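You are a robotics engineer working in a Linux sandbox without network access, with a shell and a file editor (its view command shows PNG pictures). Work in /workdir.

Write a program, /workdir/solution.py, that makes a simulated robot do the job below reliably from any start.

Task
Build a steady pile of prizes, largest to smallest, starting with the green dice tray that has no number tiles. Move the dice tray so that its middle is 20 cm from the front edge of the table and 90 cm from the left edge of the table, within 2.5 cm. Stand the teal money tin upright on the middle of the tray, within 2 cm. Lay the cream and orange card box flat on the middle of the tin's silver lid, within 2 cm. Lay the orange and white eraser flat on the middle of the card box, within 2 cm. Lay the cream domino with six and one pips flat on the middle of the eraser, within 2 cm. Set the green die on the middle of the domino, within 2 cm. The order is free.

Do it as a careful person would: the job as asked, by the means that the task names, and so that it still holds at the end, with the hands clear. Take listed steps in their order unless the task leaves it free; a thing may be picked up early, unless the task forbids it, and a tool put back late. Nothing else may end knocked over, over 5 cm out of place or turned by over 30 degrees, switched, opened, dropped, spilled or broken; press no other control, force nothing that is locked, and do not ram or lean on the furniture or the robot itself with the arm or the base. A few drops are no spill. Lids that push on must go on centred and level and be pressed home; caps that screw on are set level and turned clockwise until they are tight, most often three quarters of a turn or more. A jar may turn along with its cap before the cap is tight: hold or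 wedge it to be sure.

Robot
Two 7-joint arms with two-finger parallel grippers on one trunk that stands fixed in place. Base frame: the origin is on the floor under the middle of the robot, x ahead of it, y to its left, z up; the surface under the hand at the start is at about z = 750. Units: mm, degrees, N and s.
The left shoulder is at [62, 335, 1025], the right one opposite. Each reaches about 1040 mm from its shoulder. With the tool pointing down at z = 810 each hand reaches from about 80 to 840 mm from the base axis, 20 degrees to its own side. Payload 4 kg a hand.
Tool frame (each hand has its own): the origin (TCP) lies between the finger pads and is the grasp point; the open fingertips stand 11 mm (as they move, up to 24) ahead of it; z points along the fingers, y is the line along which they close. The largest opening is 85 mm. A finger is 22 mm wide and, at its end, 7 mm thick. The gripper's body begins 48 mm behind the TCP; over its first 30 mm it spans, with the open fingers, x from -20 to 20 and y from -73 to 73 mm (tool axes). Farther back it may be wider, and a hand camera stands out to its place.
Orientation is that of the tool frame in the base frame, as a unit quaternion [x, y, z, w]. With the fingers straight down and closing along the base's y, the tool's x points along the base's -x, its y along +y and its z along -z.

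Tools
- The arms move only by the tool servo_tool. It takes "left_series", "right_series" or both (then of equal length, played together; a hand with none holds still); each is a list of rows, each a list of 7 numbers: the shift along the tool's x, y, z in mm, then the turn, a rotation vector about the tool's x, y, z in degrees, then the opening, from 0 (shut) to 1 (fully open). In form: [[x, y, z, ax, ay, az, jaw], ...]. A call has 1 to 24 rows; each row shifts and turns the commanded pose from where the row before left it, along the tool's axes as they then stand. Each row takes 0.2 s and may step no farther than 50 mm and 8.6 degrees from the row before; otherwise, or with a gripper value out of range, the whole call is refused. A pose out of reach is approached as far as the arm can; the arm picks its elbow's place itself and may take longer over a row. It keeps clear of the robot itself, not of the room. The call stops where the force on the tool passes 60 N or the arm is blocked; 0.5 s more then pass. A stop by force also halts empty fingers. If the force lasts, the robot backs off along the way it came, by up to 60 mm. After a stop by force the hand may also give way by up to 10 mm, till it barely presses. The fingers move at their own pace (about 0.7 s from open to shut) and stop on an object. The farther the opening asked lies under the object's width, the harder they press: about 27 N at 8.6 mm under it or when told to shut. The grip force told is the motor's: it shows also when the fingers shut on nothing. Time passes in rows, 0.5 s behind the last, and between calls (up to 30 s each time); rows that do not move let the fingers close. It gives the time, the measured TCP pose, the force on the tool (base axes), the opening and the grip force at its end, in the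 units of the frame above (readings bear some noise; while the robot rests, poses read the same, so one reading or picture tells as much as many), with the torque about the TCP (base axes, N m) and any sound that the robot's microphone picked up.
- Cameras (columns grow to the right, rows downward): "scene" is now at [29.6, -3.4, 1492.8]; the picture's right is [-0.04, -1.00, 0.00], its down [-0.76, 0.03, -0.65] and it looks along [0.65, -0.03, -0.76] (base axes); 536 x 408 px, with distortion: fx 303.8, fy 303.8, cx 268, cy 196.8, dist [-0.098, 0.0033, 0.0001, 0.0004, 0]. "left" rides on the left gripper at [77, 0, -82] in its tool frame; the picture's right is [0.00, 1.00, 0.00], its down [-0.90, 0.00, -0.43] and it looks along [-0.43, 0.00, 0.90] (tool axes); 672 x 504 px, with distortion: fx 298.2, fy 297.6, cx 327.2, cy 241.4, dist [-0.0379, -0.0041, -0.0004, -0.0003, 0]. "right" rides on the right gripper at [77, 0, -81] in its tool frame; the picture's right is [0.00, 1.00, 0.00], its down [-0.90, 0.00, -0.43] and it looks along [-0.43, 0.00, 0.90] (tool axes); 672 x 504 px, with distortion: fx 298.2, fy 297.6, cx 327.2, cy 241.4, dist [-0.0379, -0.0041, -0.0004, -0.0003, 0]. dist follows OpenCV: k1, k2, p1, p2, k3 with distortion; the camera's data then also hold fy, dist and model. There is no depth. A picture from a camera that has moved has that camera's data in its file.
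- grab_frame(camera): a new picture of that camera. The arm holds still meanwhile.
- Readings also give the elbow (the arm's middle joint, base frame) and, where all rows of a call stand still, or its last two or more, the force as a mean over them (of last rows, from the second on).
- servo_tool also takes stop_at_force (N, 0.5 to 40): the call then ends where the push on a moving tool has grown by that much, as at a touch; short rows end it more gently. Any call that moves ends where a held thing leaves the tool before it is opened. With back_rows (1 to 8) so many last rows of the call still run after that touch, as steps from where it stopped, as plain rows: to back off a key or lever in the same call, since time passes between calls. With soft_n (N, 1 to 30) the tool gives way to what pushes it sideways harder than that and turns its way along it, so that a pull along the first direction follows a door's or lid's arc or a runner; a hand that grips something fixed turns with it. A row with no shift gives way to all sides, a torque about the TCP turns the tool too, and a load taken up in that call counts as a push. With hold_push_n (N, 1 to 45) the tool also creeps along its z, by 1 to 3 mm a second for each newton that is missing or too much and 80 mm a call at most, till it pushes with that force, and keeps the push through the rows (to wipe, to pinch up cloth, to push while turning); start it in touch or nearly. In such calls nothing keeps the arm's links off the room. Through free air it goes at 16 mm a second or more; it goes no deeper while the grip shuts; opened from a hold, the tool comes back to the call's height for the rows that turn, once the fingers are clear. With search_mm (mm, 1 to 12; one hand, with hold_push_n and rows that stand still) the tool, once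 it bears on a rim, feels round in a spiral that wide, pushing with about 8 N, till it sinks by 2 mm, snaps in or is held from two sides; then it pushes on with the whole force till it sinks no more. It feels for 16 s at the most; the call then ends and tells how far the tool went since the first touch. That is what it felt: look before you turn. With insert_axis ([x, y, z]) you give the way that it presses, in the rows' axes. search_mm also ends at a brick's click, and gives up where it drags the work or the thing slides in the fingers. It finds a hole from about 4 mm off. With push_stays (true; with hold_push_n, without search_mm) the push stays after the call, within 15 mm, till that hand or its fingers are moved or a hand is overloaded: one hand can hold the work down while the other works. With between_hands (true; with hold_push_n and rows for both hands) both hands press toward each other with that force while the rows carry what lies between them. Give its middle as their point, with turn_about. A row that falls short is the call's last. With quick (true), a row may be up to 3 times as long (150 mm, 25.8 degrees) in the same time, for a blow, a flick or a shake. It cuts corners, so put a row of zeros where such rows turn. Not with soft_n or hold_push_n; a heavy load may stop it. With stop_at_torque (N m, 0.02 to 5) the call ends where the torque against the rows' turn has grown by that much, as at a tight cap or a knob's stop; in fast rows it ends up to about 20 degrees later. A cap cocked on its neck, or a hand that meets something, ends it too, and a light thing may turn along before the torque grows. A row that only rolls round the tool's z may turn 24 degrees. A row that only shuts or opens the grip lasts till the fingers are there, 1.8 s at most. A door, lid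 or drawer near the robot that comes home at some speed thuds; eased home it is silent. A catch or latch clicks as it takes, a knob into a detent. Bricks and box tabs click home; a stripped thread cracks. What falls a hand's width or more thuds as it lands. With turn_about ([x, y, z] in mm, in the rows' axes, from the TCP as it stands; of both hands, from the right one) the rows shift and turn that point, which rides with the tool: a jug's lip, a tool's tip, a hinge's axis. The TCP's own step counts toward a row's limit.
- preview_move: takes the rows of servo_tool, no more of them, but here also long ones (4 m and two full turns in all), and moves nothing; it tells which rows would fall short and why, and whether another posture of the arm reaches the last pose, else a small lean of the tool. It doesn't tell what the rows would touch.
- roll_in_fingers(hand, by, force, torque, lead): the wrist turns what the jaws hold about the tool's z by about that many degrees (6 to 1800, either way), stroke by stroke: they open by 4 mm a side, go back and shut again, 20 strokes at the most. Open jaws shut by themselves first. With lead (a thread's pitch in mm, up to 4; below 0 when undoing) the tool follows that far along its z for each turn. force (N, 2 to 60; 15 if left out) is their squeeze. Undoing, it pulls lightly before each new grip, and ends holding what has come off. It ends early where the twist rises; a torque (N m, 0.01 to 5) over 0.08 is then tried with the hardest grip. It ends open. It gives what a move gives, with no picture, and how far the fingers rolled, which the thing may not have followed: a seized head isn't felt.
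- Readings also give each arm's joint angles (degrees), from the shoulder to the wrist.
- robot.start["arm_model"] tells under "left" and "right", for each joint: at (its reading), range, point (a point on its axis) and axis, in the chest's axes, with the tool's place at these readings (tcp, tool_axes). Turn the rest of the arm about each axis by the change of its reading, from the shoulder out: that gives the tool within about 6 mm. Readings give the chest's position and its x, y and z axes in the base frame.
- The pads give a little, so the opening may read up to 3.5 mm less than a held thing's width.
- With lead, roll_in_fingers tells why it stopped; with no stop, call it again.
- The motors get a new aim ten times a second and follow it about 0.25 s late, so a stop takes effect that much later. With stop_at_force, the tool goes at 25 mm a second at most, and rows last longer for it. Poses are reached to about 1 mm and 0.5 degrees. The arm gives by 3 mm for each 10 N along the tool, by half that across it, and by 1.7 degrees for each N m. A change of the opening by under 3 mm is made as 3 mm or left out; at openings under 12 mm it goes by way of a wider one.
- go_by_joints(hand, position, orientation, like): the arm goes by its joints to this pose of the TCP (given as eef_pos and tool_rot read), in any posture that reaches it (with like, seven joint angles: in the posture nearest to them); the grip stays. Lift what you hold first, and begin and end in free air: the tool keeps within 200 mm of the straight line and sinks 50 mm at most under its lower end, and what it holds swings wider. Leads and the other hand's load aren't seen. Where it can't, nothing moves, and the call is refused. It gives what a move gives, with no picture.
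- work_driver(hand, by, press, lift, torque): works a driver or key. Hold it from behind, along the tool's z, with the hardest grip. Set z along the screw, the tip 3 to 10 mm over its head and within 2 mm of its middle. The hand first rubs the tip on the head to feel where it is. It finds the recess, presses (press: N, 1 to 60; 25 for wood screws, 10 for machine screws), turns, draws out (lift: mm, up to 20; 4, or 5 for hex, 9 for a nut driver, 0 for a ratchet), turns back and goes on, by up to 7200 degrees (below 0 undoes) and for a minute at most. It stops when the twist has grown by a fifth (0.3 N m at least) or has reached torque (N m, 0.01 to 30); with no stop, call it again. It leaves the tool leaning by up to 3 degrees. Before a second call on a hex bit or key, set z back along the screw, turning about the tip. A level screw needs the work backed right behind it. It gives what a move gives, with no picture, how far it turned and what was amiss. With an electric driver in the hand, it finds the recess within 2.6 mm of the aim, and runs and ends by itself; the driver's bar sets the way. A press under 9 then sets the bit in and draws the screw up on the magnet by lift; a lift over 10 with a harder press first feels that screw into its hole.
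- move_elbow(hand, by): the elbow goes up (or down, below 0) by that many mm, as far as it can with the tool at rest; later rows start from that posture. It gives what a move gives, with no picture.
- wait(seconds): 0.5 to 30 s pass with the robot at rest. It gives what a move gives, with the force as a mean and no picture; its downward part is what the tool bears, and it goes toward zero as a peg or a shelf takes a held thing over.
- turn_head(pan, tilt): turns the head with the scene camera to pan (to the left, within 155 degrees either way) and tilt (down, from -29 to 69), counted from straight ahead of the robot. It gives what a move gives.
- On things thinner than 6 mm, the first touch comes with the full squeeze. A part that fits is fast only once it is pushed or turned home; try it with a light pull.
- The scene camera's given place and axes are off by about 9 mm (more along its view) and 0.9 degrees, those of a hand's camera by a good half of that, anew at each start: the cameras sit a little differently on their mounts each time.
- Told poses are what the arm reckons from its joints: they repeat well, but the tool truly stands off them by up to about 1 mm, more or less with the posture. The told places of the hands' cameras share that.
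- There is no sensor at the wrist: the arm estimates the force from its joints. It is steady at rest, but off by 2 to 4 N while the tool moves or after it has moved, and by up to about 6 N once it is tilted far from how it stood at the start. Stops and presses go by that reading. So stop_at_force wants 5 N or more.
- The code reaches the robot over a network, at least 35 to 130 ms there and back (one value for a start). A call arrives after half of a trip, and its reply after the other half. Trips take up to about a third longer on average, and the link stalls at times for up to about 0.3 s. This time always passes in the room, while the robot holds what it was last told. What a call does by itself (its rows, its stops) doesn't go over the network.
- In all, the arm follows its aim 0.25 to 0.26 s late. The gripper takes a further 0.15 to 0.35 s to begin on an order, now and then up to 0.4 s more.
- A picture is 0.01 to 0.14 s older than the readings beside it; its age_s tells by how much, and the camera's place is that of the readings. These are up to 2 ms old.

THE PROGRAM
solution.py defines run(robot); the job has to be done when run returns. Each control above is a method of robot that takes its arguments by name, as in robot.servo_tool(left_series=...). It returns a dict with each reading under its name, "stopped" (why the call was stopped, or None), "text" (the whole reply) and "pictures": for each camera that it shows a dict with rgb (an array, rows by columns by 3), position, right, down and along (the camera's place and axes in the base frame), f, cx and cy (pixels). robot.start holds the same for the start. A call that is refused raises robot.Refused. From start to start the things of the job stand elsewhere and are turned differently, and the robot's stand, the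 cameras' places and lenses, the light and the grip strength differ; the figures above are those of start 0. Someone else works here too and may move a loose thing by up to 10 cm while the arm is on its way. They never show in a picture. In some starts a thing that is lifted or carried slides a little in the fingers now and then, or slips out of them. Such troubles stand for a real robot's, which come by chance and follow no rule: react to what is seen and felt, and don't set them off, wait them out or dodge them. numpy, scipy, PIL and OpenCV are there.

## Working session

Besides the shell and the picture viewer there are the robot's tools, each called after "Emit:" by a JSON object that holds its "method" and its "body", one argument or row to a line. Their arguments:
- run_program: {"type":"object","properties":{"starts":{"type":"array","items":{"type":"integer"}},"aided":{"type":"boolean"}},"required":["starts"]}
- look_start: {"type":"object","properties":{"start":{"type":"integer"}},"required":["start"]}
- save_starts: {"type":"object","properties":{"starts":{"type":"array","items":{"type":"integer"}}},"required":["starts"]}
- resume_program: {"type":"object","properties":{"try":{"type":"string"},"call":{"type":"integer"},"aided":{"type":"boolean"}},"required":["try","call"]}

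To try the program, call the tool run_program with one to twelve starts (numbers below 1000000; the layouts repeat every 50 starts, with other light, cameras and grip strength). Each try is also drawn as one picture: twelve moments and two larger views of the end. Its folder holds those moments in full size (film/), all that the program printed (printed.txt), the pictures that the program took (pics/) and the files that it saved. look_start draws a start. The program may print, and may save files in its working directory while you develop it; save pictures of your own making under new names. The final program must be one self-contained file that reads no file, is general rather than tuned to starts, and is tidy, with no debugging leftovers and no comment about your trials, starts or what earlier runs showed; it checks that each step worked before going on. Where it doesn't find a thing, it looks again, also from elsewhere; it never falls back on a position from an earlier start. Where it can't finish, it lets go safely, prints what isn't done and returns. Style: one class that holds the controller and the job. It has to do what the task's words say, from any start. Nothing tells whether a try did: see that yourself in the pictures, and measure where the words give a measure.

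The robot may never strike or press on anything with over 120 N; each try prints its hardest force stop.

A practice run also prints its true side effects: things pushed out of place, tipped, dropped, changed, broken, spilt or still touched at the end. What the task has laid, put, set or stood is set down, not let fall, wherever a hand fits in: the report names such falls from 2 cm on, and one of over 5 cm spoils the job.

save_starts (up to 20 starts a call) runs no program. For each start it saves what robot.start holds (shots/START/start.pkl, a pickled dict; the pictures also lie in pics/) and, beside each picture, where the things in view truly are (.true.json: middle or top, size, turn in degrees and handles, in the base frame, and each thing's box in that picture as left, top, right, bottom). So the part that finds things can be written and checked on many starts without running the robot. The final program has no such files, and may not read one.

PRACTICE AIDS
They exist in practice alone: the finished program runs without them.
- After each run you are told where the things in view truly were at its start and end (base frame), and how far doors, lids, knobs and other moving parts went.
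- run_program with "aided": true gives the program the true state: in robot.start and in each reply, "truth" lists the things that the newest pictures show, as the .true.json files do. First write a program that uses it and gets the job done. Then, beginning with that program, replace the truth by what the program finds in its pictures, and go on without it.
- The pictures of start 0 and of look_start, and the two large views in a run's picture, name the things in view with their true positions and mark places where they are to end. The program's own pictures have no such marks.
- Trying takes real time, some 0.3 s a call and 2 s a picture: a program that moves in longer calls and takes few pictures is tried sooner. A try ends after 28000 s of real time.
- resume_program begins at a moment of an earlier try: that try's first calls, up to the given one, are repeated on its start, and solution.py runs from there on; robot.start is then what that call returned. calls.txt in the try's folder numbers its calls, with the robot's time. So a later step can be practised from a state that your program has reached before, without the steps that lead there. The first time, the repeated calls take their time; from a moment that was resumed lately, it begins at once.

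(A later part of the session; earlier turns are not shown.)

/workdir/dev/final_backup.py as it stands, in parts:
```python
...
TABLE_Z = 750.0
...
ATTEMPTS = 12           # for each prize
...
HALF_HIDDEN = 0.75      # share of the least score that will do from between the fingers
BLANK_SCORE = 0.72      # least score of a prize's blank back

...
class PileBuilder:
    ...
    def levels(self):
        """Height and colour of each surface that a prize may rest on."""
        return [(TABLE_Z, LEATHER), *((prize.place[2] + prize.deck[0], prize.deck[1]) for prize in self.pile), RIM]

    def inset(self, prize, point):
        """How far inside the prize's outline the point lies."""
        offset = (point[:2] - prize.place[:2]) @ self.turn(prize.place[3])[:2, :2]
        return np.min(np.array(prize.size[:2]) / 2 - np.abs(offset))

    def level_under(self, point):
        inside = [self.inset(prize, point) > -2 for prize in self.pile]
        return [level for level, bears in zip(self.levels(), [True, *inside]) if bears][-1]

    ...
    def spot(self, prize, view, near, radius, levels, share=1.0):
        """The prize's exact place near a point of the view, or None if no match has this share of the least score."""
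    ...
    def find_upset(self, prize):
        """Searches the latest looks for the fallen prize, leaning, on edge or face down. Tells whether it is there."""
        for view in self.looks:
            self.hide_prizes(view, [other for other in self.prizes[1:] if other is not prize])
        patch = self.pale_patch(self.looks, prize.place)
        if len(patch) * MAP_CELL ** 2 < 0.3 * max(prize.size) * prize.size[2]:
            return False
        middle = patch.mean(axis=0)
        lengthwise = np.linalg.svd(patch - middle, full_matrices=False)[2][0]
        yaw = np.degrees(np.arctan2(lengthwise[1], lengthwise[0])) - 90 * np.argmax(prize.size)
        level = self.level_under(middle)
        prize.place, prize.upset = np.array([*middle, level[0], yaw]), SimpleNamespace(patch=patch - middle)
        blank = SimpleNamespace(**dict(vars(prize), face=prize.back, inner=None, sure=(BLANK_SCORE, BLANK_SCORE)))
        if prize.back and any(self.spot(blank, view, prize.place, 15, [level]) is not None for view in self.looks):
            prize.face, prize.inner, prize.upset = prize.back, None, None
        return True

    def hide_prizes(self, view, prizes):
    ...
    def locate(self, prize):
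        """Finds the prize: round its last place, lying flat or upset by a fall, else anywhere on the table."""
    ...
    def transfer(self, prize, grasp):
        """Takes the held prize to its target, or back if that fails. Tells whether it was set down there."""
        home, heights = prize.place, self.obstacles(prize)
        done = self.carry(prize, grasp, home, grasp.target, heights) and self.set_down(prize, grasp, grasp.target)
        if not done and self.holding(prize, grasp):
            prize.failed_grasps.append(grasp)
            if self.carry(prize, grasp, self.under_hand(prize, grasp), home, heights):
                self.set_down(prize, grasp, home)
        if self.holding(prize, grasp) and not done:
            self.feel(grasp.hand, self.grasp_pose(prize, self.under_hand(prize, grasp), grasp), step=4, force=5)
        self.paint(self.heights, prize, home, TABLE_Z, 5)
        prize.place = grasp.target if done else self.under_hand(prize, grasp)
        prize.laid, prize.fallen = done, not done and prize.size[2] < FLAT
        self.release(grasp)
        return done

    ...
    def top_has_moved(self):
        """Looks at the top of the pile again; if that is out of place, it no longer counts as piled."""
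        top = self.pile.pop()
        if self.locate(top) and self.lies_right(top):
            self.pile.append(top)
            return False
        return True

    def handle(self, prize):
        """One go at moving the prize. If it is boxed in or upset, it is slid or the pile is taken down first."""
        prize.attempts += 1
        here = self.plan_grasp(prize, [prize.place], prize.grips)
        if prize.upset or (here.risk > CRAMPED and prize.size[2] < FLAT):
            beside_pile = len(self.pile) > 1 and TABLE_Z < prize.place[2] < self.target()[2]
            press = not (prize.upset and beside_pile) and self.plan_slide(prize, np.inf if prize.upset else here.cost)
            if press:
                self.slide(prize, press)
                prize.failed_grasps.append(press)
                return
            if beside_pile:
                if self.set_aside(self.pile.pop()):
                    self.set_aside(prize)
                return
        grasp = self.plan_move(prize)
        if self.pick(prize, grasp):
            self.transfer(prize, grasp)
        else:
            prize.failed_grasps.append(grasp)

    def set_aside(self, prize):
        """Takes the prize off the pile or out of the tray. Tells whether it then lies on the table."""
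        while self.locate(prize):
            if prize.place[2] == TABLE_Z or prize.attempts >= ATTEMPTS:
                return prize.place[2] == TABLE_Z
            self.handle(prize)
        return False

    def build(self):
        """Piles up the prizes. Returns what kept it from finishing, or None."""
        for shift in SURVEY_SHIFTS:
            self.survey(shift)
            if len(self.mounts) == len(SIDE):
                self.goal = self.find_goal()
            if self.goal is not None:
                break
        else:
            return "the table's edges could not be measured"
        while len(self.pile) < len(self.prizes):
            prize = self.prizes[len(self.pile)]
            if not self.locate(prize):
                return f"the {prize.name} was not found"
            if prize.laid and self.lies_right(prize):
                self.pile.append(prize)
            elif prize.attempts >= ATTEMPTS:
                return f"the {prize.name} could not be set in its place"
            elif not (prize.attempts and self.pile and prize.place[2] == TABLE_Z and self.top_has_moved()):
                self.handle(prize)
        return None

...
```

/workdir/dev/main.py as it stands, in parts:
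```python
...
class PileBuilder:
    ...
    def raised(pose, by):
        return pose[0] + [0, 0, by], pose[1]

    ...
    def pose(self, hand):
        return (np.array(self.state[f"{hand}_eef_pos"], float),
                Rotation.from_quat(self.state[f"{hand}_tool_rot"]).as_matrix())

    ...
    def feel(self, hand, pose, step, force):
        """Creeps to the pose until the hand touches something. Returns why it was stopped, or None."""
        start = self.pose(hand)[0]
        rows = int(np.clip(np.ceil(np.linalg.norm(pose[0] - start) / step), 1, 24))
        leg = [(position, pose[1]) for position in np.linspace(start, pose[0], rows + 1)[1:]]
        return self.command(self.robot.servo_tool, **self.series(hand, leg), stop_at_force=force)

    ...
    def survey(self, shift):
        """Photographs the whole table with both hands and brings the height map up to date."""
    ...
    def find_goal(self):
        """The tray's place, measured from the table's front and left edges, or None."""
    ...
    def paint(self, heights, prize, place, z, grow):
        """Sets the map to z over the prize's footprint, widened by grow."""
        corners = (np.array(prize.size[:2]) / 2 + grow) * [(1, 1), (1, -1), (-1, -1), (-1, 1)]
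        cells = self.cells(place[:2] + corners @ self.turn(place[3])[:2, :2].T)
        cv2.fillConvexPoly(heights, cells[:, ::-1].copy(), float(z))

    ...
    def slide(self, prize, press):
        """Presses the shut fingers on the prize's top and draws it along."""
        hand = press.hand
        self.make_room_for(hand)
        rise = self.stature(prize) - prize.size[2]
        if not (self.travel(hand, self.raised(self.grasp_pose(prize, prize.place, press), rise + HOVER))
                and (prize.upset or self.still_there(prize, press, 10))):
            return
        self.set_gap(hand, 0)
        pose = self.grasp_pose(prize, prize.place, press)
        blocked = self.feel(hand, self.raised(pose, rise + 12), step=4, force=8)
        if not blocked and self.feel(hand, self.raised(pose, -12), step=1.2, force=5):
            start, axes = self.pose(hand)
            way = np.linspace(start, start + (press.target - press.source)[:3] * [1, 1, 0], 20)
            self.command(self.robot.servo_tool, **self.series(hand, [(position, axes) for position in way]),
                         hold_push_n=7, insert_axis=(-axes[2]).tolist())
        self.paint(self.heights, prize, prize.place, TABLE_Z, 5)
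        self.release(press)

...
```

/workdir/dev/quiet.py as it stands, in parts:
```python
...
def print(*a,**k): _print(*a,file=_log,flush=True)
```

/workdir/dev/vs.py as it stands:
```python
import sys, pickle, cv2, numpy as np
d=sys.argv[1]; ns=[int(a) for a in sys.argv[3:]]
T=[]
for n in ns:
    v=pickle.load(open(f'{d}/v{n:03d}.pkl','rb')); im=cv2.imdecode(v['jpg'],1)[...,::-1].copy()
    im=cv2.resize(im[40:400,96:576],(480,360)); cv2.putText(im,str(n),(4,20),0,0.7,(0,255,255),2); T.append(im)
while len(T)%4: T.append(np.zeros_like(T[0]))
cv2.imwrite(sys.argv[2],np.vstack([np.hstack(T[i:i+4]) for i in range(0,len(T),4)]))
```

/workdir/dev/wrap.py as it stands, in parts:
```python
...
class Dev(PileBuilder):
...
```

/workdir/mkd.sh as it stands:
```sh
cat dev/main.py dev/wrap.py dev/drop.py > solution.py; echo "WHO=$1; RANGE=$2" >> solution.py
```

```bash
cd /workdir; python3 - <<'EOF'
s=open('dev/main.py').read()
def rep(a,b):
    global s
    assert s.count(a)==1,a
    s=s.replace(a,b)
rep("BLANK_SCORE = 0.72      # least score of a prize's blank back","BLANK_SCORE = 0.6       # least score of a prize's blank back")
rep("""        level = self.level_under(middle)
        prize.place, prize.upset = np.array([*middle, level[0], yaw]), SimpleNamespace(patch=patch - middle)
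        blank = SimpleNamespace(**dict(vars(prize), face=prize.back, inner=None, sure=(BLANK_SCORE, BLANK_SCORE)))
        if prize.back and any(self.spot(blank, view, prize.place, 15, [level]) is not None for view in self.looks):
            prize.face, prize.inner, prize.upset = prize.back, None, None
        return True
""","""        in_tray = any(self.inset(tray, middle) > -2 for tray in self.pile[:1])
        level = self.levels()[1 if in_tray else 0]
        prize.place, prize.upset = np.array([*middle, level[0], yaw]), SimpleNamespace(patch=patch - middle)
        if prize.back:
            self.match_back(prize, level)
        return True

    def match_back(self, prize, level):
        \"\"\"Notes it if the prize that seemed upset in the latest looks lies flat, face down.\"\"\"
        blank = SimpleNamespace(**dict(vars(prize), face=prize.back, inner=None, sure=(BLANK_SCORE,) * 2, fallen=False))
        for view in self.looks:
            place = self.spot(blank, view, prize.place, 15, [level])
            if place is not None:
                prize.face, prize.inner, prize.upset, prize.place = prize.back, None, None, place
                return
""")
rep("""        \"\"\"One go at moving the prize. If it is boxed in or upset, it is slid or the pile is taken down first.\"\"\"
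""","""        \"\"\"One go at moving the prize. If it is boxed in or upset, it is slid or the pile is taken down first.

        Tells whether the work can go on: it cannot while something stays stuck in the tray.
        \"\"\"
""")
rep("""                prize.failed_grasps.append(press)
                return
            if beside_pile:
                if self.set_aside(self.pile.pop()):
                    self.set_aside(prize)
                return
""","""                prize.failed_grasps.append(press)
                return True
            if beside_pile:
                return self.set_aside(self.pile.pop()) and self.set_aside(prize)
""")
rep("""        else:
            prize.failed_grasps.append(grasp)

    def set_aside""","""        else:
            prize.failed_grasps.append(grasp)
        return True

    def set_aside""")
rep("""        while self.locate(prize):
            if prize.place[2] == TABLE_Z or prize.attempts >= ATTEMPTS:
                return prize.place[2] == TABLE_Z
            self.handle(prize)
        return False
""","""        while self.locate(prize):
            if prize.place[2] == TABLE_Z:
                return True
            if prize.attempts >= ATTEMPTS or not self.handle(prize):
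                break
        return False
""")
rep("""            elif not (prize.attempts and self.pile and prize.place[2] == TABLE_Z and self.top_has_moved()):
                self.handle(prize)
""","""            elif prize.attempts and self.pile and prize.place[2] == TABLE_Z and self.top_has_moved():
                continue
            elif not self.handle(prize):
                return f"the {prize.name} could not be taken out of the tray"
""")
open('dev/main.py','w').write(s)
print(max(map(len,s.split('\n'))))
EOF
diff dev/final_backup.py dev/main.py; sh mkd.sh "('domino',)" "(50,125)"; python3 -c "import ast;ast.parse(open('solution.py').read())"
```

```text
120
29c29
< BLANK_SCORE = 0.72      # least score of a prize's blank back
---
> BLANK_SCORE = 0.6       # least score of a prize's blank back
707c707,708
<         level = self.level_under(middle)
---
>         in_tray = any(self.inset(tray, middle) > -2 for tray in self.pile[:1])
>         level = self.levels()[1 if in_tray else 0]
709,711c710,711
<         blank = SimpleNamespace(**dict(vars(prize), face=prize.back, inner=None, sure=(BLANK_SCORE, BLANK_SCORE)))
<         if prize.back and any(self.spot(blank, view, prize.place, 15, [level]) is not None for view in self.looks):
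<             prize.face, prize.inner, prize.upset = prize.back, None, None
---
>         if prize.back:
>             self.match_back(prize, level)
713a714,722
>     def match_back(self, prize, level):
>         """Notes it if the prize that seemed upset in the latest looks lies flat, face down."""
>         blank = SimpleNamespace(**dict(vars(prize), face=prize.back, inner=None, sure=(BLANK_SCORE,) * 2, fallen=False))
>         for view in self.looks:
>             place = self.spot(blank, view, prize.place, 15, [level])
>             if place is not None:
>                 prize.face, prize.inner, prize.upset, prize.place = prize.back, None, None, place
>                 return
> 
1075c1084,1087
<         """One go at moving the prize. If it is boxed in or upset, it is slid or the pile is taken down first."""
---
>         """One go at moving the prize. If it is boxed in or upset, it is slid or the pile is taken down first.
> 
>         Tells whether the work can go on: it cannot while something stays stuck in the tray.
>         """
1084c1096
<                 return
---
>                 return True
1086,1088c1098
<                 if self.set_aside(self.pile.pop()):
<                     self.set_aside(prize)
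<                 return
---
>                 return self.set_aside(self.pile.pop()) and self.set_aside(prize)
1093a1104
>         return True
1098,1100c1109,1112
<             if prize.place[2] == TABLE_Z or prize.attempts >= ATTEMPTS:
<                 return prize.place[2] == TABLE_Z
<             self.handle(prize)
---
>             if prize.place[2] == TABLE_Z:
>                 return True
>             if prize.attempts >= ATTEMPTS or not self.handle(prize):
>                 break
1121,1122c1133,1136
<             elif not (prize.attempts and self.pile and prize.place[2] == TABLE_Z and self.top_has_moved()):
<                 self.handle(prize)
---
>             elif prize.attempts and self.pile and prize.place[2] == TABLE_Z and self.top_has_moved():
>                 continue
>             elif not self.handle(prize):
>                 return f"the {prize.name} could not be taken out of the tray"
```

Emit:
{"method": "run_program", "body": {
  "starts": [222,209,203,219],
  "aided": true
}}

```text
start 222: the program ran to its end; ended at 1102 s after 618 calls; force stops 0; side effects: domino was dropped, not set down; picture: runs/044_start222/film.png
truly, at the start (base frame, mm): dice tray middle [490.0, 138.0, 769.0], turned -90.0 degrees; table front top [565.0, 0.0, 750.0], turned -90.0 degrees; money tin middle [618.0, -450.0, 793.0], turned -90.0 degrees; dice tray top [490.0, 138.0, 756.0], turned -92.0 degrees; card box middle [867.0, -307.0, 760.0], turned -90.0 degrees; money tin lid middle [618.0, -450.0, 835.0], turned -90.0 degrees; eraser middle [804.0, 100.0, 756.0], turned -90.0 degrees; domino middle [766.0, 177.0, 754.0], turned -90.0 degrees; green die middle [947.0, -65.0, 758.0], turned 170.0 degrees
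truly, at the end (base frame, mm): dice tray middle [616.0, -2.0, 769.0], turned -90.0 degrees; table front top [565.0, 0.0, 750.0], turned -90.0 degrees; money tin middle [747.0, 378.0, 793.0], turned 0.0 degrees; dice tray top [616.0, -2.0, 756.0], turned -92.0 degrees; card box middle [641.0, -266.0, 760.0], turned -90.0 degrees; money tin lid middle [747.0, 378.0, 835.0], turned 0.0 degrees; eraser middle [633.0, 239.0, 756.0], turned -90.0 degrees; domino middle [655.0, 82.0, 780.0], turned 53.0 degrees; dice tower middle [630.0, -660.0, 865.0], turned -90.0 degrees; card box right tab middle [594.0, -294.0, 760.0], turned to 80.0 degrees (shut 90.0, open 95.0); card box tongue middle [590.0, -266.0, 769.0], turned to -5.8 degrees (shut 0.0, open 95.0); card box flap middle [588.0, -266.0, 758.0], turned to 39.7 degrees (shut 0.0, open 90.0)
truly, parts that move: card box tongue turns from 0 (shut) to 95 (open) degrees: -7.1 at the start, -7.1 to -5.8 on the way, -5.8 at the end; card box flap turns from 0 (shut) to 90 (open) degrees: 38.8 at the start, 38.8 to 39.7 on the way, 39.7 at the end; card box left tab turns from 90 (shut) to 95 (open) degrees: 80 at the start, 80 to 80 on the way, 80 at the end; paper drawer slides from 0 (shut) to 300 (open) mm: 0 at the start, 0 to 0 on the way, 0 at the end; dice drawer slides from 0 (shut) to 300 (open) mm: 0 at the start, 0 to 0 on the way, 0 at the end; folded card leaf turns from -50 (shut) to 120 (open) degrees: 0.6 at the start, 0.6 to 0.6 on the way, 0.6 at the end; card box right tab turns from 90 (shut) to 95 (open) degrees: 80 at the start, 80 to 80 on the way, 80 at the end; number nine tile turns from 0 (shut) to 118 (open) degrees: -0 at the start, -0 to -0 on the way, -0 at the end
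Stopped: the domino could not be taken out of the tray. Not piled up: money tin, card box, eraser, domino, green die.
DROP domino 54 at [39. 81. 30.] tilt 90; transferfail domino; miss domino v38; m; m; m; m; m; m; m; m; m; UPSET domino v42 True; aside eraser; via eraser; aside domino; miss domino v48; m; m; m; m; m; m; m; m; m; UPSET domino v52 True; aside card box; via card box; aside domino; miss domino v58; m; m; m; m; m; m; m; m; m; UPSET domino v62 True; aside money tin; via money tin; aside domino; miss domino v68; m; m; m; m; m; m; m; m; m; UPSET domino v72 True; slide domino; miss domino v73; m; m; m; m; m; m; m; m; m; UPSET domino v77 True; slide domino; miss domino v78; m; m; m; m; m; m; m; m; m; UPSET domino v82 True; slide domino; miss domino v83; m; m; m; m; m; m; m; m; m; UPSET domino v87 True; slide domino; miss domino v88; m; m; m; m; m; m; m; m; m; UPSET domino v92 True; slide domino; miss domino v93; m; m; m; m; m; m; m; m; m; UPSET domino v97 True; slide domino; miss domino v98; m; m; m; m; m; m; m; m; m; UPSET domino v102 True; slide domino; miss domino v103; m; m; m; m; m; m; m; m; m; UPSET domino v107 True; slide domino; miss domino v108; m; m; m; m; m; m; m; m; m; UPSET domin

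start 209: the program ran to its end; ended at 479 s after 257 calls; force stops 0; side effects: none; picture: runs/044_start209/film.png
truly, at the start (base frame, mm): dice tray middle [500.0, 83.0, 769.0], turned -90.0 degrees; table front top [515.0, 0.0, 750.0], turned -90.0 degrees; money tin middle [555.0, -252.0, 793.0], turned -90.0 degrees; dice tray top [500.0, 83.0, 756.0], turned -92.0 degrees; card box middle [841.0, -204.0, 760.0], turned -90.0 degrees; money tin lid middle [555.0, -252.0, 835.0], turned -90.0 degrees; eraser middle [951.0, 143.0, 756.0], turned -90.0 degrees; domino middle [720.0, 393.0, 754.0], turned -90.0 degrees; green die middle [842.0, -329.0, 758.0], turned -145.0 degrees; card box tongue middle [790.0, -204.0, 769.0], turned to -7.1 degrees (shut 0.0, open 95.0); card box flap middle [789.0, -204.0, 758.0], turned to 38.8 degrees (shut 0.0, open 90.0)
truly, at the end (base frame, mm): dice tray middle [566.0, 2.0, 769.0], turned -90.0 degrees; table front top [515.0, 0.0, 750.0], turned -90.0 degrees; money tin middle [568.0, 4.0, 799.0], turned -90.0 degrees; dice tray top [566.0, 2.0, 756.0], turned -92.0 degrees; card box middle [568.0, 6.0, 857.0], turned -89.0 degrees; money tin lid middle [568.0, 4.0, 841.0], turned -90.0 degrees; eraser middle [566.0, 6.0, 872.0], turned -89.0 degrees; domino middle [568.0, 6.0, 882.0], turned 90.0 degrees; green die middle [568.0, 9.0, 894.0], turned 180.0 degrees; dice tower middle [580.0, -660.0, 865.0], turned -90.0 degrees
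truly, parts that move: card box tongue turns from 0 (shut) to 95 (open) degrees: -7.1 at the start, -7.1 to -6.2 on the way, -6.2 at the end; card box flap turns from 0 (shut) to 90 (open) degrees: 38.8 at the start, 38.8 to 39.2 on the way, 39.2 at the end; dice cage turns from 0 (shut) to 180 (open) degrees: 0 at the start, 0 to 0 on the way, 0 at the end; paper drawer slides from 0 (shut) to 300 (open) mm: 0 at the start, 0 to 0 on the way, 0 at the end; folded card leaf turns from -50 (shut) to 120 (open) degrees: 0.6 at the start, 0.6 to 0.6 on the way, 0.6 at the end; number nine tile turns from 0 (shut) to 118 (open) degrees: -0 at the start, -0 to -0 on the way, -0 at the end; number eight tile turns from 0 (shut) to 118 (open) degrees: -0 at the start, -0 to -0 on the way, -0 at the end; dice drawer slides from 0 (shut) to 300 (open) mm: 0 at the start, 0 to 0 on the way, 0 at the end
The pile is built.
DROP domino 68 at [  0. 189.   4.] tilt 180; transferfail domino; miss domino v38; m; m; m; m; UPSET domino v42 True

start 203: the program ran to its end; ended at 717 s after 369 calls; force stops 0; side effects: none; picture: runs/044_start203/film.png
truly, at the start (base frame, mm): dice tray middle [520.0, 284.0, 769.0], turned -90.0 degrees; table front top [515.0, -50.0, 750.0], turned -90.0 degrees; money tin middle [589.0, -352.0, 793.0], turned -90.0 degrees; dice tray top [520.0, 284.0, 756.0], turned -92.0 degrees; card box middle [724.0, -252.0, 760.0], turned -90.0 degrees; money tin lid middle [589.0, -352.0, 835.0], turned -90.0 degrees; eraser middle [852.0, -208.0, 756.0], turned -90.0 degrees; domino middle [946.0, 171.0, 754.0], turned -90.0 degrees; green die middle [895.0, -163.0, 758.0], turned 0.0 degrees; folded card leaf middle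 [851.0, 103.0, 764.0], turned to 0.6 degrees (shut -50.0, open 120.0); pen cap middle [850.0, 74.0, 756.0], turned 77.0 degrees; card box tongue middle [674.0, -252.0, 769.0], turned to -7.1 degrees (shut 0.0, open 95.0); black sketch pen middle [859.0, 131.0, 755.0], turned 77.0 degrees; card box left tab middle [678.0, -224.0, 760.0], turned to 80.0 degrees (shut 90.0, open 95.0); card box flap middle [672.0, -252.0, 758.0], turned to 38.8 degrees (shut 0.0, open 90.0); blue die middle [861.0, -23.0, 759.0], turned -82.0 degrees
truly, at the end (base frame, mm): dice tray middle [570.0, -50.0, 769.0], turned -90.0 degrees; table front top [515.0, -50.0, 750.0], turned -90.0 degrees; money tin middle [569.0, -50.0, 799.0], turned -90.0 degrees; dice tray top [570.0, -50.0, 756.0], turned -92.0 degrees; card box middle [567.0, -50.0, 857.0], turned -90.0 degrees; money tin lid middle [569.0, -50.0, 841.0], turned -90.0 degrees; eraser middle [568.0, -48.0, 872.0], turned -89.0 degrees; domino middle [568.0, -49.0, 882.0], turned 92.0 degrees; green die middle [568.0, -50.0, 894.0], turned 2.0 degrees; dice tower middle [580.0, -710.0, 865.0], turned -90.0 degrees
truly, parts that move: folded card leaf turns from -50 (shut) to 120 (open) degrees: 0.6 at the start, 0.6 to 0.6 on the way, 0.6 at the end; card box tongue turns from 0 (shut) to 95 (open) degrees: -7.1 at the start, -7.1 to -5.6 on the way, -5.6 at the end; card box left tab turns from 90 (shut) to 95 (open) degrees: 80 at the start, 80 to 80 on the way, 80 at the end; card box flap turns from 0 (shut) to 90 (open) degrees: 38.8 at the start, 38.8 to 39.6 on the way, 39.6 at the end; dice cage turns from 0 (shut) to 180 (open) degrees: 0 at the start, 0 to 0 on the way, 0 at the end; number nine tile turns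 from 0 (shut) to 118 (open) degrees: -0 at the start, -0 to -0 on the way, -0 at the end; number eight tile turns from 0 (shut) to 118 (open) degrees: -0 at the start, -0 to -0 on the way, -0 at the end; number seven tile turns from 0 (shut) to 118 (open) degrees: -0 at the start, -0 to -0 on the way, -0 at the end
The pile is built.
heard:thud; DROP domino 89 at [61. 35. 10.] tilt 0; transferfail domino; noslide domino; aside eraser; via eraser; pickfail eraser; via eraser; aside domino; slide domino; via domino

start 219: the program ran to its end; ended at 1193 s after 688 calls; force stops 0; side effects: none; picture: runs/044_start219/film.png
truly, at the start (base frame, mm): dice tray middle [685.0, 235.0, 769.0], turned -90.0 degrees; table front top [565.0, 0.0, 750.0], turned -90.0 degrees; money tin middle [661.0, -434.0, 793.0], turned -90.0 degrees; dice tray top [685.0, 235.0, 756.0], turned -92.0 degrees; card box middle [878.0, -205.0, 760.0], turned -90.0 degrees; money tin lid middle [661.0, -434.0, 835.0], turned -90.0 degrees; eraser middle [838.0, -43.0, 756.0], turned -90.0 degrees; domino middle [981.0, 180.0, 754.0], turned -90.0 degrees; green die middle [881.0, -50.0, 758.0], turned -103.0 degrees; card box tongue middle [827.0, -205.0, 769.0], turned to -7.1 degrees (shut 0.0, open 95.0); card box flap middle [826.0, -205.0, 758.0], turned to 38.8 degrees (shut 0.0, open 90.0); dice tower middle [630.0, -660.0, 865.0], turned -90.0 degrees; paper drawer middle [628.0, -550.0, 643.0], slid to 0.0 (shut 0.0, open 300.0)
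truly, at the end (base frame, mm): dice tray middle [614.0, 2.0, 769.0], turned -90.0 degrees; table front top [565.0, 0.0, 750.0], turned -90.0 degrees; money tin middle [615.0, 5.0, 799.0], turned 90.0 degrees; dice tray top [614.0, 2.0, 756.0], turned -92.0 degrees; card box middle [614.0, 5.0, 857.0], turned -90.0 degrees; money tin lid middle [615.0, 5.0, 841.0], turned 90.0 degrees; eraser middle [613.0, 5.0, 872.0], turned -91.0 degrees; domino middle [615.0, 5.0, 882.0], turned 88.0 degrees; green die middle [614.0, 5.0, 894.0], turned -92.0 degrees; dice tower middle [630.0, -660.0, 865.0], turned -90.0 degrees
truly, parts that move: card box tongue turns from 0 (shut) to 95 (open) degrees: -7.1 at the start, -7.1 to -5.1 on the way, -5.1 at the end; card box flap turns from 0 (shut) to 90 (open) degrees: 38.8 at the start, 38.8 to 43.1 on the way, 41.9 at the end; paper drawer slides from 0 (shut) to 300 (open) mm: 0 at the start, 0 to 0 on the way, 0 at the end; dice cage turns from 0 (shut) to 180 (open) degrees: 0 at the start, 0 to 0 on the way, 0 at the end; folded card leaf turns from -50 (shut) to 120 (open) degrees: 0.6 at the start, 0.6 to 0.6 on the way, 0.6 at the end; dice drawer slides from 0 (shut) to 300 (open) mm: 0 at the start, 0 to 0 on the way, 0 at the end; number nine tile turns from 0 (shut) to 118 (open) degrees: -0 at the start, -0 to -0 on the way, -0 at the end; card box left tab turns from 90 (shut) to 95 (open) degrees: 80 at the start, 80 to 80 on the way, 80 at the end
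The pile is built.
STOP stopped in row 12 (right hand): the held thing lef; transferfail card box; via domino; DROP domino 65 at [57. 51. 18.] tilt 90; transferfail domino; miss domino v48; m; m; m; m; m; m; m; m; m; UPSET domino v52 True; aside eraser; via eraser; pickfail eraser; via eraser; aside domino; miss domino v62; m; m; m; m; m; m; m; m; m; UPSET domino v66 True; aside card box; via card box; aside domino; miss domino v72; m; m; m; m; m; m; m; m; m; UPSET domino v76 True; aside money tin; via money tin; aside domino; miss domino v82; m; m; m; m; m; m; m; m; m; UPSET domino v86 True; slide domino; miss domino v87; m; m; m; m; m; m; m; m; m; UPSET domino v91 True; slide domino; miss domino v92; m; m; m; m; UPSET domino v96 True; via domino
```

```bash
cd /workdir; cp dev/final_backup.py solution.py
```

```text
(no output)
```

```bash
cd /workdir; awk '/^slide domino/{n++} n>=1&&n<=3' runs/044_start222/log.txt | grep -v "^spot" | cut -c1-215 | grep -v "cmd wait\|go_by" | head -50; python3 dev/vs.py runs/044_start222 /tmp/a.png 68 69 70 71
```

```text
slide domino inf ('left', 0, 0, 0, array([655.1,  82.6, 767.2, -19.3]), array([636.9,  30.7, 767.2, -19.3]))
  cmd call left 2  [594.8  -6.4 999. ] F [-0.1, 0.1, 0.3] gap 85.1 0.1 q [ 30  38 -12  63  18  68 -44] t 632.5 
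  cmd call left 0  [656.3  86.2 999.4] F [-1.7, 1.0, 0.5] gap 85.1 0.2 q [25 52 12 34 -9 95  0] t 635.5 
  cmd call left 5  [656.3  84.8 864.2] F [0.1, 0.7, 0.5] gap 85.1 0.0 q [26 55 10 52 -9 74  2] t 637.1 
  cmd call left 1  [656.4  84.8 864.7] F [-0.5, 0.6, 1.6] gap 0.0 24.3 q [26 55 10 52 -9 73  2] t 638.9 
  cmd call left 13 8 [657.5  85.7 828. ] F [-0.5, 0.9, 2.3] gap 0.0 20.6 q [26 57 10 55 -9 69  2] t 642.2 stopped in row 13 (left hand): the force on the tool changed by as much as was asked; the commanded pose now 
  cmd call left 1  [656.7  85.4 828.5] F [-0.2, 0.4, 0.5] gap 0.0 24.3 q [26 57 10 55 -9 68  2] t 643.0 
  cmd call left 7  [657.1  86.3 888.2] F [-0.9, 1.0, -0.8] gap 0.0 24.2 q [26 54 10 50 -8 76  1] t 645.0 
  cmd call left 4  [ 656.5   86.  1000.2] F [0.1, 0.9, 0.8] gap 0.0 24.3 q [25 52 10 34 -8 95  0] t 646.5 
  cmd call left 1  [ 656.5   86.1 1000.2] F [0.9, 1.0, 2.1] gap 85.1 0.1 q [25 52 10 34 -8 95  0] t 648.2 
  cmd call left 0  [594.2  82.8 999.7] F [0.1, 0.7, 0.2] gap 85.1 0.1 q [ 17  32 -20  75  21  63 -40] t 651.1 
  cmd call left 2  [601.9  81.9 964.9] F [-1.1, 0.5, 2.6] gap 85.1 0.0 q [ 17  35 -19  77  22  58 -41] t 652.1 
  cmd call left 2  [ 594.4   82.3 1000.4] F [-0.2, 0.1, -0.2] gap 85.1 0.1 q [ 17  32 -19  75  21  63 -40] t 656.3 
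  cmd call left 0  [ 684.2   82.9 1000. ] F [-0.8, 0.5, 1.2] gap 85.1 0.0 q [ 21  43  -8  54  12  70 -29] t 658.2 
  cmd call left 2  [692.1  82.6 964.1] F [-1.4, -0.1, 1.7] gap 85.1 0.1 q [ 21  45  -7  56  12  66 -29] t 659.2 
  cmd call left 2  [ 684.3   82.2 1000.7] F [-1.0, -0.5, 0.4] gap 85.1 0.1 q [ 21  43  -7  54  12  70 -29] t 663.5 
  cmd call left 0  [ 504.1   82.8 1000.2] F [1.1, 0.7, 1.2] gap 85.1 0.0 q [ 19  22 -22  91  21  57 -48] t 666.0 
  cmd call left 2  [512.   82.7 964.3] F [-0.7, 0.3, 1.1] gap 85.1 0.0 q [ 20  25 -20  93  23  53 -49] t 667.0 
  cmd call left 2  [ 503.9   82.3 1000.5] F [-0.5, 0.1, -0.6] gap 85.1 0.0 q [ 19  22 -21  91  21  58 -48] t 671.0 
  cmd call left 0  [ 594.6  173.2 1000.2] F [-0.5, 0.1, 0.4] gap 85.1 0.1 q [  5  28 -22  82  19  59 -31] t 672.7 
  cmd call left 2  [602.2 171.7 964.4] F [-0.1, -0.3, 1.6] gap 85.1 0.0 q [  6  30 -21  85  20  53 -33] t 673.7 
  cmd call left 2  [594.1 172.1 999.8] F [-0.5, 0.2, 0.2] gap 85.1 0.1 q [  5  28 -21  83  19  58 -32] t 677.8 
  cmd call left 0  [594.9  -7.8 999.1] F [-0.4, 1.3, 1.1] gap 85.1 0.0 q [ 30  38 -13  63  19  68 -45] t 679.7 
  cmd call left 2  [601.3  -6.6 965.2] F [-0.8, 0.6, 1.1] gap 85.1 0.0 q [ 30  40 -12  66  19  64 -45] t 680.7 
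upset domino v 77 [655.5  82.6 756.  -21.4] {'name': 'domino', 'centre': [655.0, 82.0, 780.0], 'size': [48.0, 24.0, 8.0], 'yaw': 53.0, 'tilt': 90, 'foot_top_z': [756.0, 804.0]}
slide domino inf ('left', 330, 0, 0, array([655.5,  82.6, 767.2, -21.4]), array([663.8,  28.3, 767.2, -21.4]))
  cmd call left 2  [593.8  -6.9 999.9] F [-0.6, -0.8, 0.9] gap 85.1 0.0 q [ 30  38 -12  63  18  68 -45] t 688.0 
  cmd call left 0  [ 655.7   83.1 1000.1] F [-0.6, 1.1, 1.1] gap 85.1 0.1 q [24 52  7 34 -5 95 31] t 692.6 
  cmd call left 5  [655.   83.7 863.4] F [-0.6, 1.0, 0.5] gap 85.1 0.0 q [25 55  6 53 -5 73 31] t 694.2 
  cmd call left 1  [655.1  83.8 863.8] F [-0.5, 0.8, 0.5] gap 0.0 21.1 q [25 55  6 53 -5 73 31] t 696.0 
  cmd call left 12 8 [655.7  83.  828.2] F [-0.7, 0.5, 0.9] gap 0.0 21.3 q [24 57  5 56 -5 68 32] t 699.1 stopped in row 12 (left hand): the force on the tool changed by as much as was asked; the commanded pose now 
  cmd call left 1  [655.7  82.8 828.2] F [-0.6, 0.6, 0.9] gap 0.0 21.8 q [24 57  5 56 -5 68 32] t 699.9 
  cmd call left 7  [656.   82.9 888.5] F [-1.1, 0.7, 0.4] gap 0.0 21.5 q [24 53  5 51 -4 75 31] t 701.9 
  cmd call left 4  [ 655.4   83.4 1000.4] F [-1.3, 0.9, -1.1] gap 0.0 21.6 q [24 51  5 35 -4 94 30] t 703.3 
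  cmd call left 1  [655.4  83.8 999.5] F [-1.0, 0.9, 0.6] gap 85.1 0.0 q [24 52  5 34 -4 94 30] t 704.9 
  cmd call left 0  [594.5  82.8 999.4] F [-0.2, 0.1, -0.1] gap 85.1 0.1 q [ 18  32 -19  75  20  63 -40] t 709.5 
  cmd call left 2  [602.9  82.5 965.2] F [-1.2, 0.1, 1.0] gap 85.1 0.0 q [ 17  35 -18  77  21  58 -41] t 710.5 
  cmd call left 2  [594.8  82.  999.7] F [-1.3, -0.4, -1.3] gap 85.1 0.1 q [ 17  32 -20  75  21  63 -40] t 714.8 
  cmd call left 0  [684.6  82.5 999.2] F [-0.9, 0.5, 1.3] gap 85.1 0.1 q [ 21  43  -8  53  13  71 -29] t 716.5 
  cmd call left 2  [692.6  82.2 965.4] F [-1.4, 0.3, 1.5] gap 85.1 0.0 q [ 21  45  -8  56  12  66 -29] t 717.5 
  cmd call left 2  [ 684.8   82.4 1000.6] F [0.3, -0.8, -0.4] gap 85.1 0.1 q [ 21  43  -8  54  12  70 -29] t 721.5 
  cmd call left 0  [ 505.3   82.7 1000.3] F [-0.1, 1.2, 0.8] gap 85.1 0.1 q [ 19  23 -22  91  20  58 -48] t 724.0 
  cmd call left 2  [511.7  83.1 963.8] F [-0.7, -0.6, 0.7] gap 85.1 0.1 q [ 19  25 -20  94  22  52 -49] t 725.0 
  cmd call left 2  [ 503.7   82.6 1000.5] F [0.7, 0.1, -1.3] gap 85.1 0.0 q [ 19  22 -21  91  20  58 -47] t 729.4 
  cmd call left 0  [ 594.   172.3 1000. ] F [-2.2, 0.0, 0.2] gap 85.1 0.2 q [  5  28 -22  83  18  59 -31] t 731.7 
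  cmd call left 2  [602.7 173.4 964.1] F [-1.2, 1.0, 2.0] gap 85.1 0.1 q [  6  30 -20  85  20  53 -32] t 733.5 
  cmd call left 2  [ 594.7  172.9 1000.3] F [-0.5, 0.8, 0.0] gap 85.1 0.1 q [  6  28 -21  83  18  58 -31] t 737.8 
  cmd call left 0  [595.1  -7.5 999.6] F [-0.1, -0.2, -0.4] gap 85.1 0.0 q [ 30  39 -13  63  18  69 -45] t 739.7 
  cmd call left 2  [602.2  -6.4 965. ] F [-0.9, -0.1, 1.5] gap 85.1 0.0 q [ 30  40 -12  66  19  64 -45] t 740.9 
upset domino v 82 [655.3  82.4 756.  -22.1] {'name': 'domino', 'centre': [655.0, 82.0, 780.0], 'size': [48.0, 24.0, 8.0], 'yaw': 53.0, 'tilt': 90, 'foot_top_z': [756.0, 804.0]}
```

View /tmp/a.png

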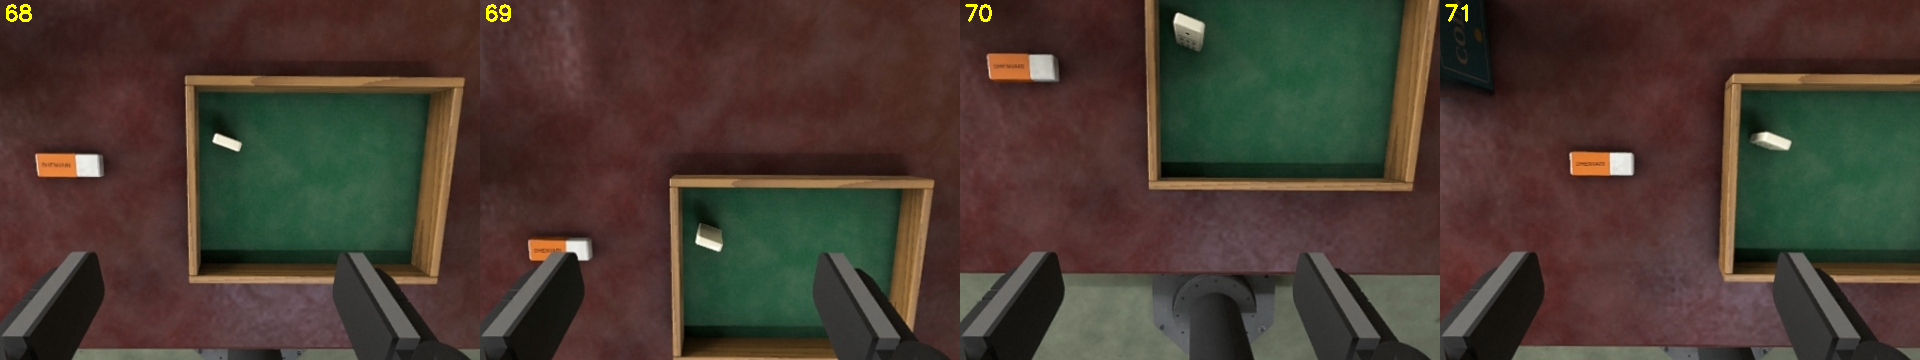

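```bash
cd /workdir; python3 - <<'EOF'
s=open('dev/main.py').read()
def rep(a,b):
    global s
    assert s.count(a)==1,a
    s=s.replace(a,b)
rep("""        if not blocked and self.feel(hand, self.raised(pose, -12), step=1.2, force=5):
""","""        top = prize.size[2] + self.pose(hand)[0][2] - pose[0][2]
        on_end = blocked and prize.upset and abs(top - max(prize.size)) < 5
        if on_end or (not blocked and self.feel(hand, self.raised(pose, -12), step=1.2, force=5)):
""")
open('dev/main.py','w').write(s)
EOF
awk '$2>618 && $2<634' runs/044_start222/calls.txt
cat dev/main.py dev/wrap.py > solution.py; cat >> solution.py <<'EOF'
def run(robot):
    d = Dev(robot)
    d.survey((0, 0, 0)); d.goal = d.find_goal()
    tray = d.prizes[0]; d.locate(tray); tray.laid = True; d.pile = [tray]
    dom = d.prizes[4]; dom.place = np.array([655, 82, 756, 0.]); dom.fallen = True; dom.attempts = 4
    print('set aside:', d.set_aside(dom))
    print('; '.join(d.ev)[:900])
EOF
```

```text
343 618.4 s servo_tool
344 619.5 s wait
345 619.6 s grab_frame
346 622.5 s servo_tool
347 624.5 s go_by_joints
348 625.5 s servo_tool
349 626.5 s wait
350 626.7 s grab_frame
351 632.5 s servo_tool
```

Emit:
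{"method": "resume_program", "body": {
  "try": "044_start222",
  "call": 350,
  "aided": true
}}

```text
start 222: the program ran to its end; ended at 990 s after 227 calls; force stops 0; side effects: domino was dropped, not set down; picture: runs/045_start222/film.png
truly, at the start (base frame, mm): dice tray middle [490.0, 138.0, 769.0], turned -90.0 degrees; table front top [565.0, 0.0, 750.0], turned -90.0 degrees; money tin middle [618.0, -450.0, 793.0], turned -90.0 degrees; dice tray top [490.0, 138.0, 756.0], turned -92.0 degrees; card box middle [867.0, -307.0, 760.0], turned -90.0 degrees; money tin lid middle [618.0, -450.0, 835.0], turned -90.0 degrees; eraser middle [804.0, 100.0, 756.0], turned -90.0 degrees; domino middle [766.0, 177.0, 754.0], turned -90.0 degrees; green die middle [947.0, -65.0, 758.0], turned 170.0 degrees
truly, at the end (base frame, mm): dice tray middle [616.0, -2.0, 769.0], turned -90.0 degrees; table front top [565.0, 0.0, 750.0], turned -90.0 degrees; money tin middle [747.0, 378.0, 793.0], turned 0.0 degrees; dice tray top [616.0, -2.0, 756.0], turned -92.0 degrees; card box middle [641.0, -266.0, 760.0], turned -90.0 degrees; money tin lid middle [747.0, 378.0, 835.0], turned 0.0 degrees; eraser middle [633.0, 239.0, 756.0], turned -90.0 degrees; domino middle [655.0, 82.0, 780.0], turned -11.0 degrees; card box tongue middle [590.0, -266.0, 769.0], turned to -5.8 degrees (shut 0.0, open 95.0); card box flap middle [588.0, -266.0, 758.0], turned to 39.7 degrees (shut 0.0, open 90.0); dice tower middle [630.0, -660.0, 865.0], turned -90.0 degrees; paper drawer middle [628.0, -550.0, 643.0], slid to 0.0 (shut 0.0, open 300.0)
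truly, parts that move: card box tongue turns from 0 (shut) to 95 (open) degrees: -7.1 at the start, -7.1 to -5.8 on the way, -5.8 at the end; card box flap turns from 0 (shut) to 90 (open) degrees: 38.8 at the start, 38.8 to 39.7 on the way, 39.7 at the end; card box left tab turns from 90 (shut) to 95 (open) degrees: 80 at the start, 80 to 80 on the way, 80 at the end; paper drawer slides from 0 (shut) to 300 (open) mm: 0 at the start, 0 to 0 on the way, 0 at the end; dice drawer slides from 0 (shut) to 300 (open) mm: 0 at the start, 0 to 0 on the way, 0 at the end; folded card leaf turns from -50 (shut) to 120 (open) degrees: 0.6 at the start, 0.6 to 0.6 on the way, 0.6 at the end; card box right tab turns from 90 (shut) to 95 (open) degrees: 80 at the start, 80 to 80 on the way, 80 at the end; dice cage turns from 0 (shut) to 180 (open) degrees: 0 at the start, 0 to 0 on the way, 0 at the end
set aside: False
aside domino; miss domino v14; m; m; m; m; UPSET domino v18 False; miss domino v31; m; m; m; m; m; m; m; m
```

```bash
cd /workdir; cp dev/final_backup.py solution.py
```

```text
(no output)
```

```bash
cd /workdir; cat dev/main.py dev/wrap.py > solution.py; cat >> solution.py <<'EOF'
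def run(robot):
    d = Dev(robot)
    d.survey((0, 0, 0)); d.goal = d.find_goal()
    tray = d.prizes[0]; d.locate(tray); tray.laid = True; d.pile = [tray]
    d.paint(d.heights, tray, tray.place, TABLE_Z, 25)
    dom = d.prizes[4]; dom.place = np.array([655, 82, 756, 0.]); dom.fallen = True; dom.attempts = 4
    print('set aside:', d.set_aside(dom))
    print('; '.join(d.ev)[:900])
EOF
```

```text
(no output)
```

Emit:
{"method": "resume_program", "body": {
  "try": "044_start222",
  "call": 350,
  "aided": true
}}

```text
start 222: the program ran to its end; ended at 894 s after 162 calls; force stops 0; side effects: none; picture: runs/046_start222/film.png
truly, at the start (base frame, mm): dice tray middle [490.0, 138.0, 769.0], turned -90.0 degrees; table front top [565.0, 0.0, 750.0], turned -90.0 degrees; money tin middle [618.0, -450.0, 793.0], turned -90.0 degrees; dice tray top [490.0, 138.0, 756.0], turned -92.0 degrees; card box middle [867.0, -307.0, 760.0], turned -90.0 degrees; money tin lid middle [618.0, -450.0, 835.0], turned -90.0 degrees; eraser middle [804.0, 100.0, 756.0], turned -90.0 degrees; domino middle [766.0, 177.0, 754.0], turned -90.0 degrees; green die middle [947.0, -65.0, 758.0], turned 170.0 degrees
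truly, at the end (base frame, mm): dice tray middle [616.0, -2.0, 769.0], turned -90.0 degrees; table front top [565.0, 0.0, 750.0], turned -90.0 degrees; money tin middle [747.0, 378.0, 793.0], turned 0.0 degrees; dice tray top [616.0, -2.0, 756.0], turned -92.0 degrees; card box middle [641.0, -266.0, 760.0], turned -90.0 degrees; money tin lid middle [747.0, 378.0, 835.0], turned 0.0 degrees; eraser middle [633.0, 239.0, 756.0], turned -90.0 degrees; domino middle [753.0, 212.0, 754.0], turned -91.0 degrees; green die middle [947.0, -65.0, 758.0], turned 170.0 degrees; folded card leaf middle [901.0, 153.0, 764.0], turned to 0.6 degrees (shut -50.0, open 120.0); black sketch pen middle [909.0, 181.0, 755.0], turned 77.0 degrees; pen cap middle [900.0, 124.0, 756.0], turned 77.0 degrees; blue die middle [911.0, 27.0, 759.0], turned -83.0 degrees; blue die middle [912.0, 8.0, 759.0], turned -86.0 degrees; playing card middle [1007.0, 16.0, 771.0], turned -83.0 degrees; playing card middle [1006.0, 17.0, 752.0], turned -83.0 degrees
truly, parts that move: card box tongue turns from 0 (shut) to 95 (open) degrees: -5.8 at the start, -5.8 to -5.8 on the way, -5.8 at the end; card box flap turns from 0 (shut) to 90 (open) degrees: 39.7 at the start, 39.7 to 39.7 on the way, 39.7 at the end; card box right tab turns from 90 (shut) to 95 (open) degrees: 80 at the start, 80 to 80 on the way, 80 at the end; folded card leaf turns from -50 (shut) to 120 (open) degrees: 0.6 at the start, 0.6 to 0.6 on the way, 0.6 at the end; paper drawer slides from 0 (shut) to 300 (open) mm: 0 at the start, 0 to 0 on the way, 0 at the end; dice cage turns from 0 (shut) to 180 (open) degrees: 0 at the start, 0 to 0 on the way, 0 at the end; card box left tab turns from 90 (shut) to 95 (open) degrees: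 80 at the start, 80 to 80 on the way, 80 at the end; dice drawer slides from 0 (shut) to 300 (open) mm: 0 at the start, 0 to 0 on the way, 0 at the end
set aside: True
aside domino; miss domino v14; m; m; m; m; m; m; m; m; m; UPSET domino v18 True; slide domino; miss domino v19; m; m; m; m; m; m; m; m; m; UPSET domino v23 True; slide domino; miss domino v24; m; m; m; m; UPSET domino v28 True; via domino
```

```bash
cd /workdir; cp dev/final_backup.py solution.py; grep -A9 "^slide domino" runs/046_start222/log.txt | cut -c1-200 | head -40
```

```text
slide domino inf ('left', 345, 0, 0, array([654.7,  81.5, 767.2, -17.7]), array([638. ,  29.1, 767.2, -17.7]))
  cmd call left 2  [594.5  -7.1 999.2] F [-0.6, 0.7, 0.6] gap 85.1 0.0 q [ 34  38  -5  64  13  67 -41] t 734.3 
  cmd call left 0  [ 655.7   84.3 1000. ] F [-0.8, -0.9, 0.2] gap 85.1 0.1 q [ 26  52  13  34 -10  95  14] t 737.9 
  cmd call left 5  [656.2  84.1 864.3] F [-0.4, -0.3, -0.4] gap 85.1 0.0 q [ 26  55  11  52 -10  73  16] t 739.6 
  cmd call left 1  [656.2  84.1 864.2] F [-0.2, -0.4, -0.1] gap 0.0 21.8 q [ 26  55  11  52 -10  73  16] t 741.2 
  cmd call left 12 8 [655.5  84.6 828. ] F [-0.8, 0.4, 0.7] gap 0.0 22.0 q [ 27  57  11  55 -10  69  16] t 744.2 stopped in row 12 (left hand): the force on the tool changed by as much as was asked; t
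  cmd call left 20  [637.3  32.6 818.7] F [-0.3, 0.5, 0.9] gap 0.0 21.3 q [ 31  58  11  54 -10  68  10] t 748.8 
  cmd call left 1  [637.3  32.6 819.2] F [-0.1, 0.8, 1.1] gap 0.0 22.4 q [ 31  58  11  54 -10  68  11] t 749.6 
  cmd call left 7  [637.5  33.3 879.5] F [0.3, -0.1, -1.8] gap 0.0 21.4 q [31 55 11 50 -9 76 10] t 751.6 
  cmd call left 5  [634.9  34.4 999.5] F [-0.8, 0.0, -0.5] gap 0.0 21.8 q [30 52 11 33 -8 95  8] t 753.2 
--
slide domino inf ('left', 15, 0, 0, array([651.9,  64.9, 767.2, -16.4]), array([598.4,  52. , 767.2, -16.4]))
  cmd call left 2  [ 593.1   -8.9 1000.8] F [-0.5, 0.1, 0.5] gap 85.1 0.0 q [ 34  38  -5  63  13  67 -42] t 796.0 
  cmd call left 0  [651.3  68.4 999.6] F [-0.8, -0.1, 1.2] gap 85.1 0.0 q [ 26  52  10  33  -8  95 -20] t 798.4 
  cmd call left 5  [656.2  66.1 864.5] F [-1.3, -0.3, 1.4] gap 85.1 0.1 q [ 27  56   9  50  -8  75 -18] t 800.1 
  cmd call left 1  [656.   66.1 864.3] F [-1.1, -0.2, 1.5] gap 0.0 23.4 q [ 27  56   9  50  -8  74 -18] t 801.9 
  cmd call left 12 8 [656.4  66.6 816.1] F [-1.5, -0.1, 0.8] gap 0.0 23.5 q [ 27  59   9  53  -8  69 -18] t 805.1 
  cmd call left 24 5 [656.5  65.7 804. ] F [-1.1, 0.8, 2.0] gap 0.0 23.5 q [ 27  60   8  54  -8  67 -18] t 807.7 stopped in row 10 (left hand): the force on the tool changed by as much as was asked; t
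  cmd call left 20  [605.5  53.4 788.1] F [2.6, 2.2, 5.9] gap 0.0 20.2 q [ 31  55   8  68  -8  57 -20] t 812.3 
  cmd call left 1  [605.5  53.4 788.1] F [2.5, 2.0, 5.9] gap 0.0 20.0 q [ 31  55   8  68  -8  57 -20] t 813.1 
  cmd call left 7  [602.8  53.6 842.8] F [-0.2, -0.7, -1.0] gap 0.0 22.9 q [ 31  51   8  66  -8  64 -21] t 815.1 
```

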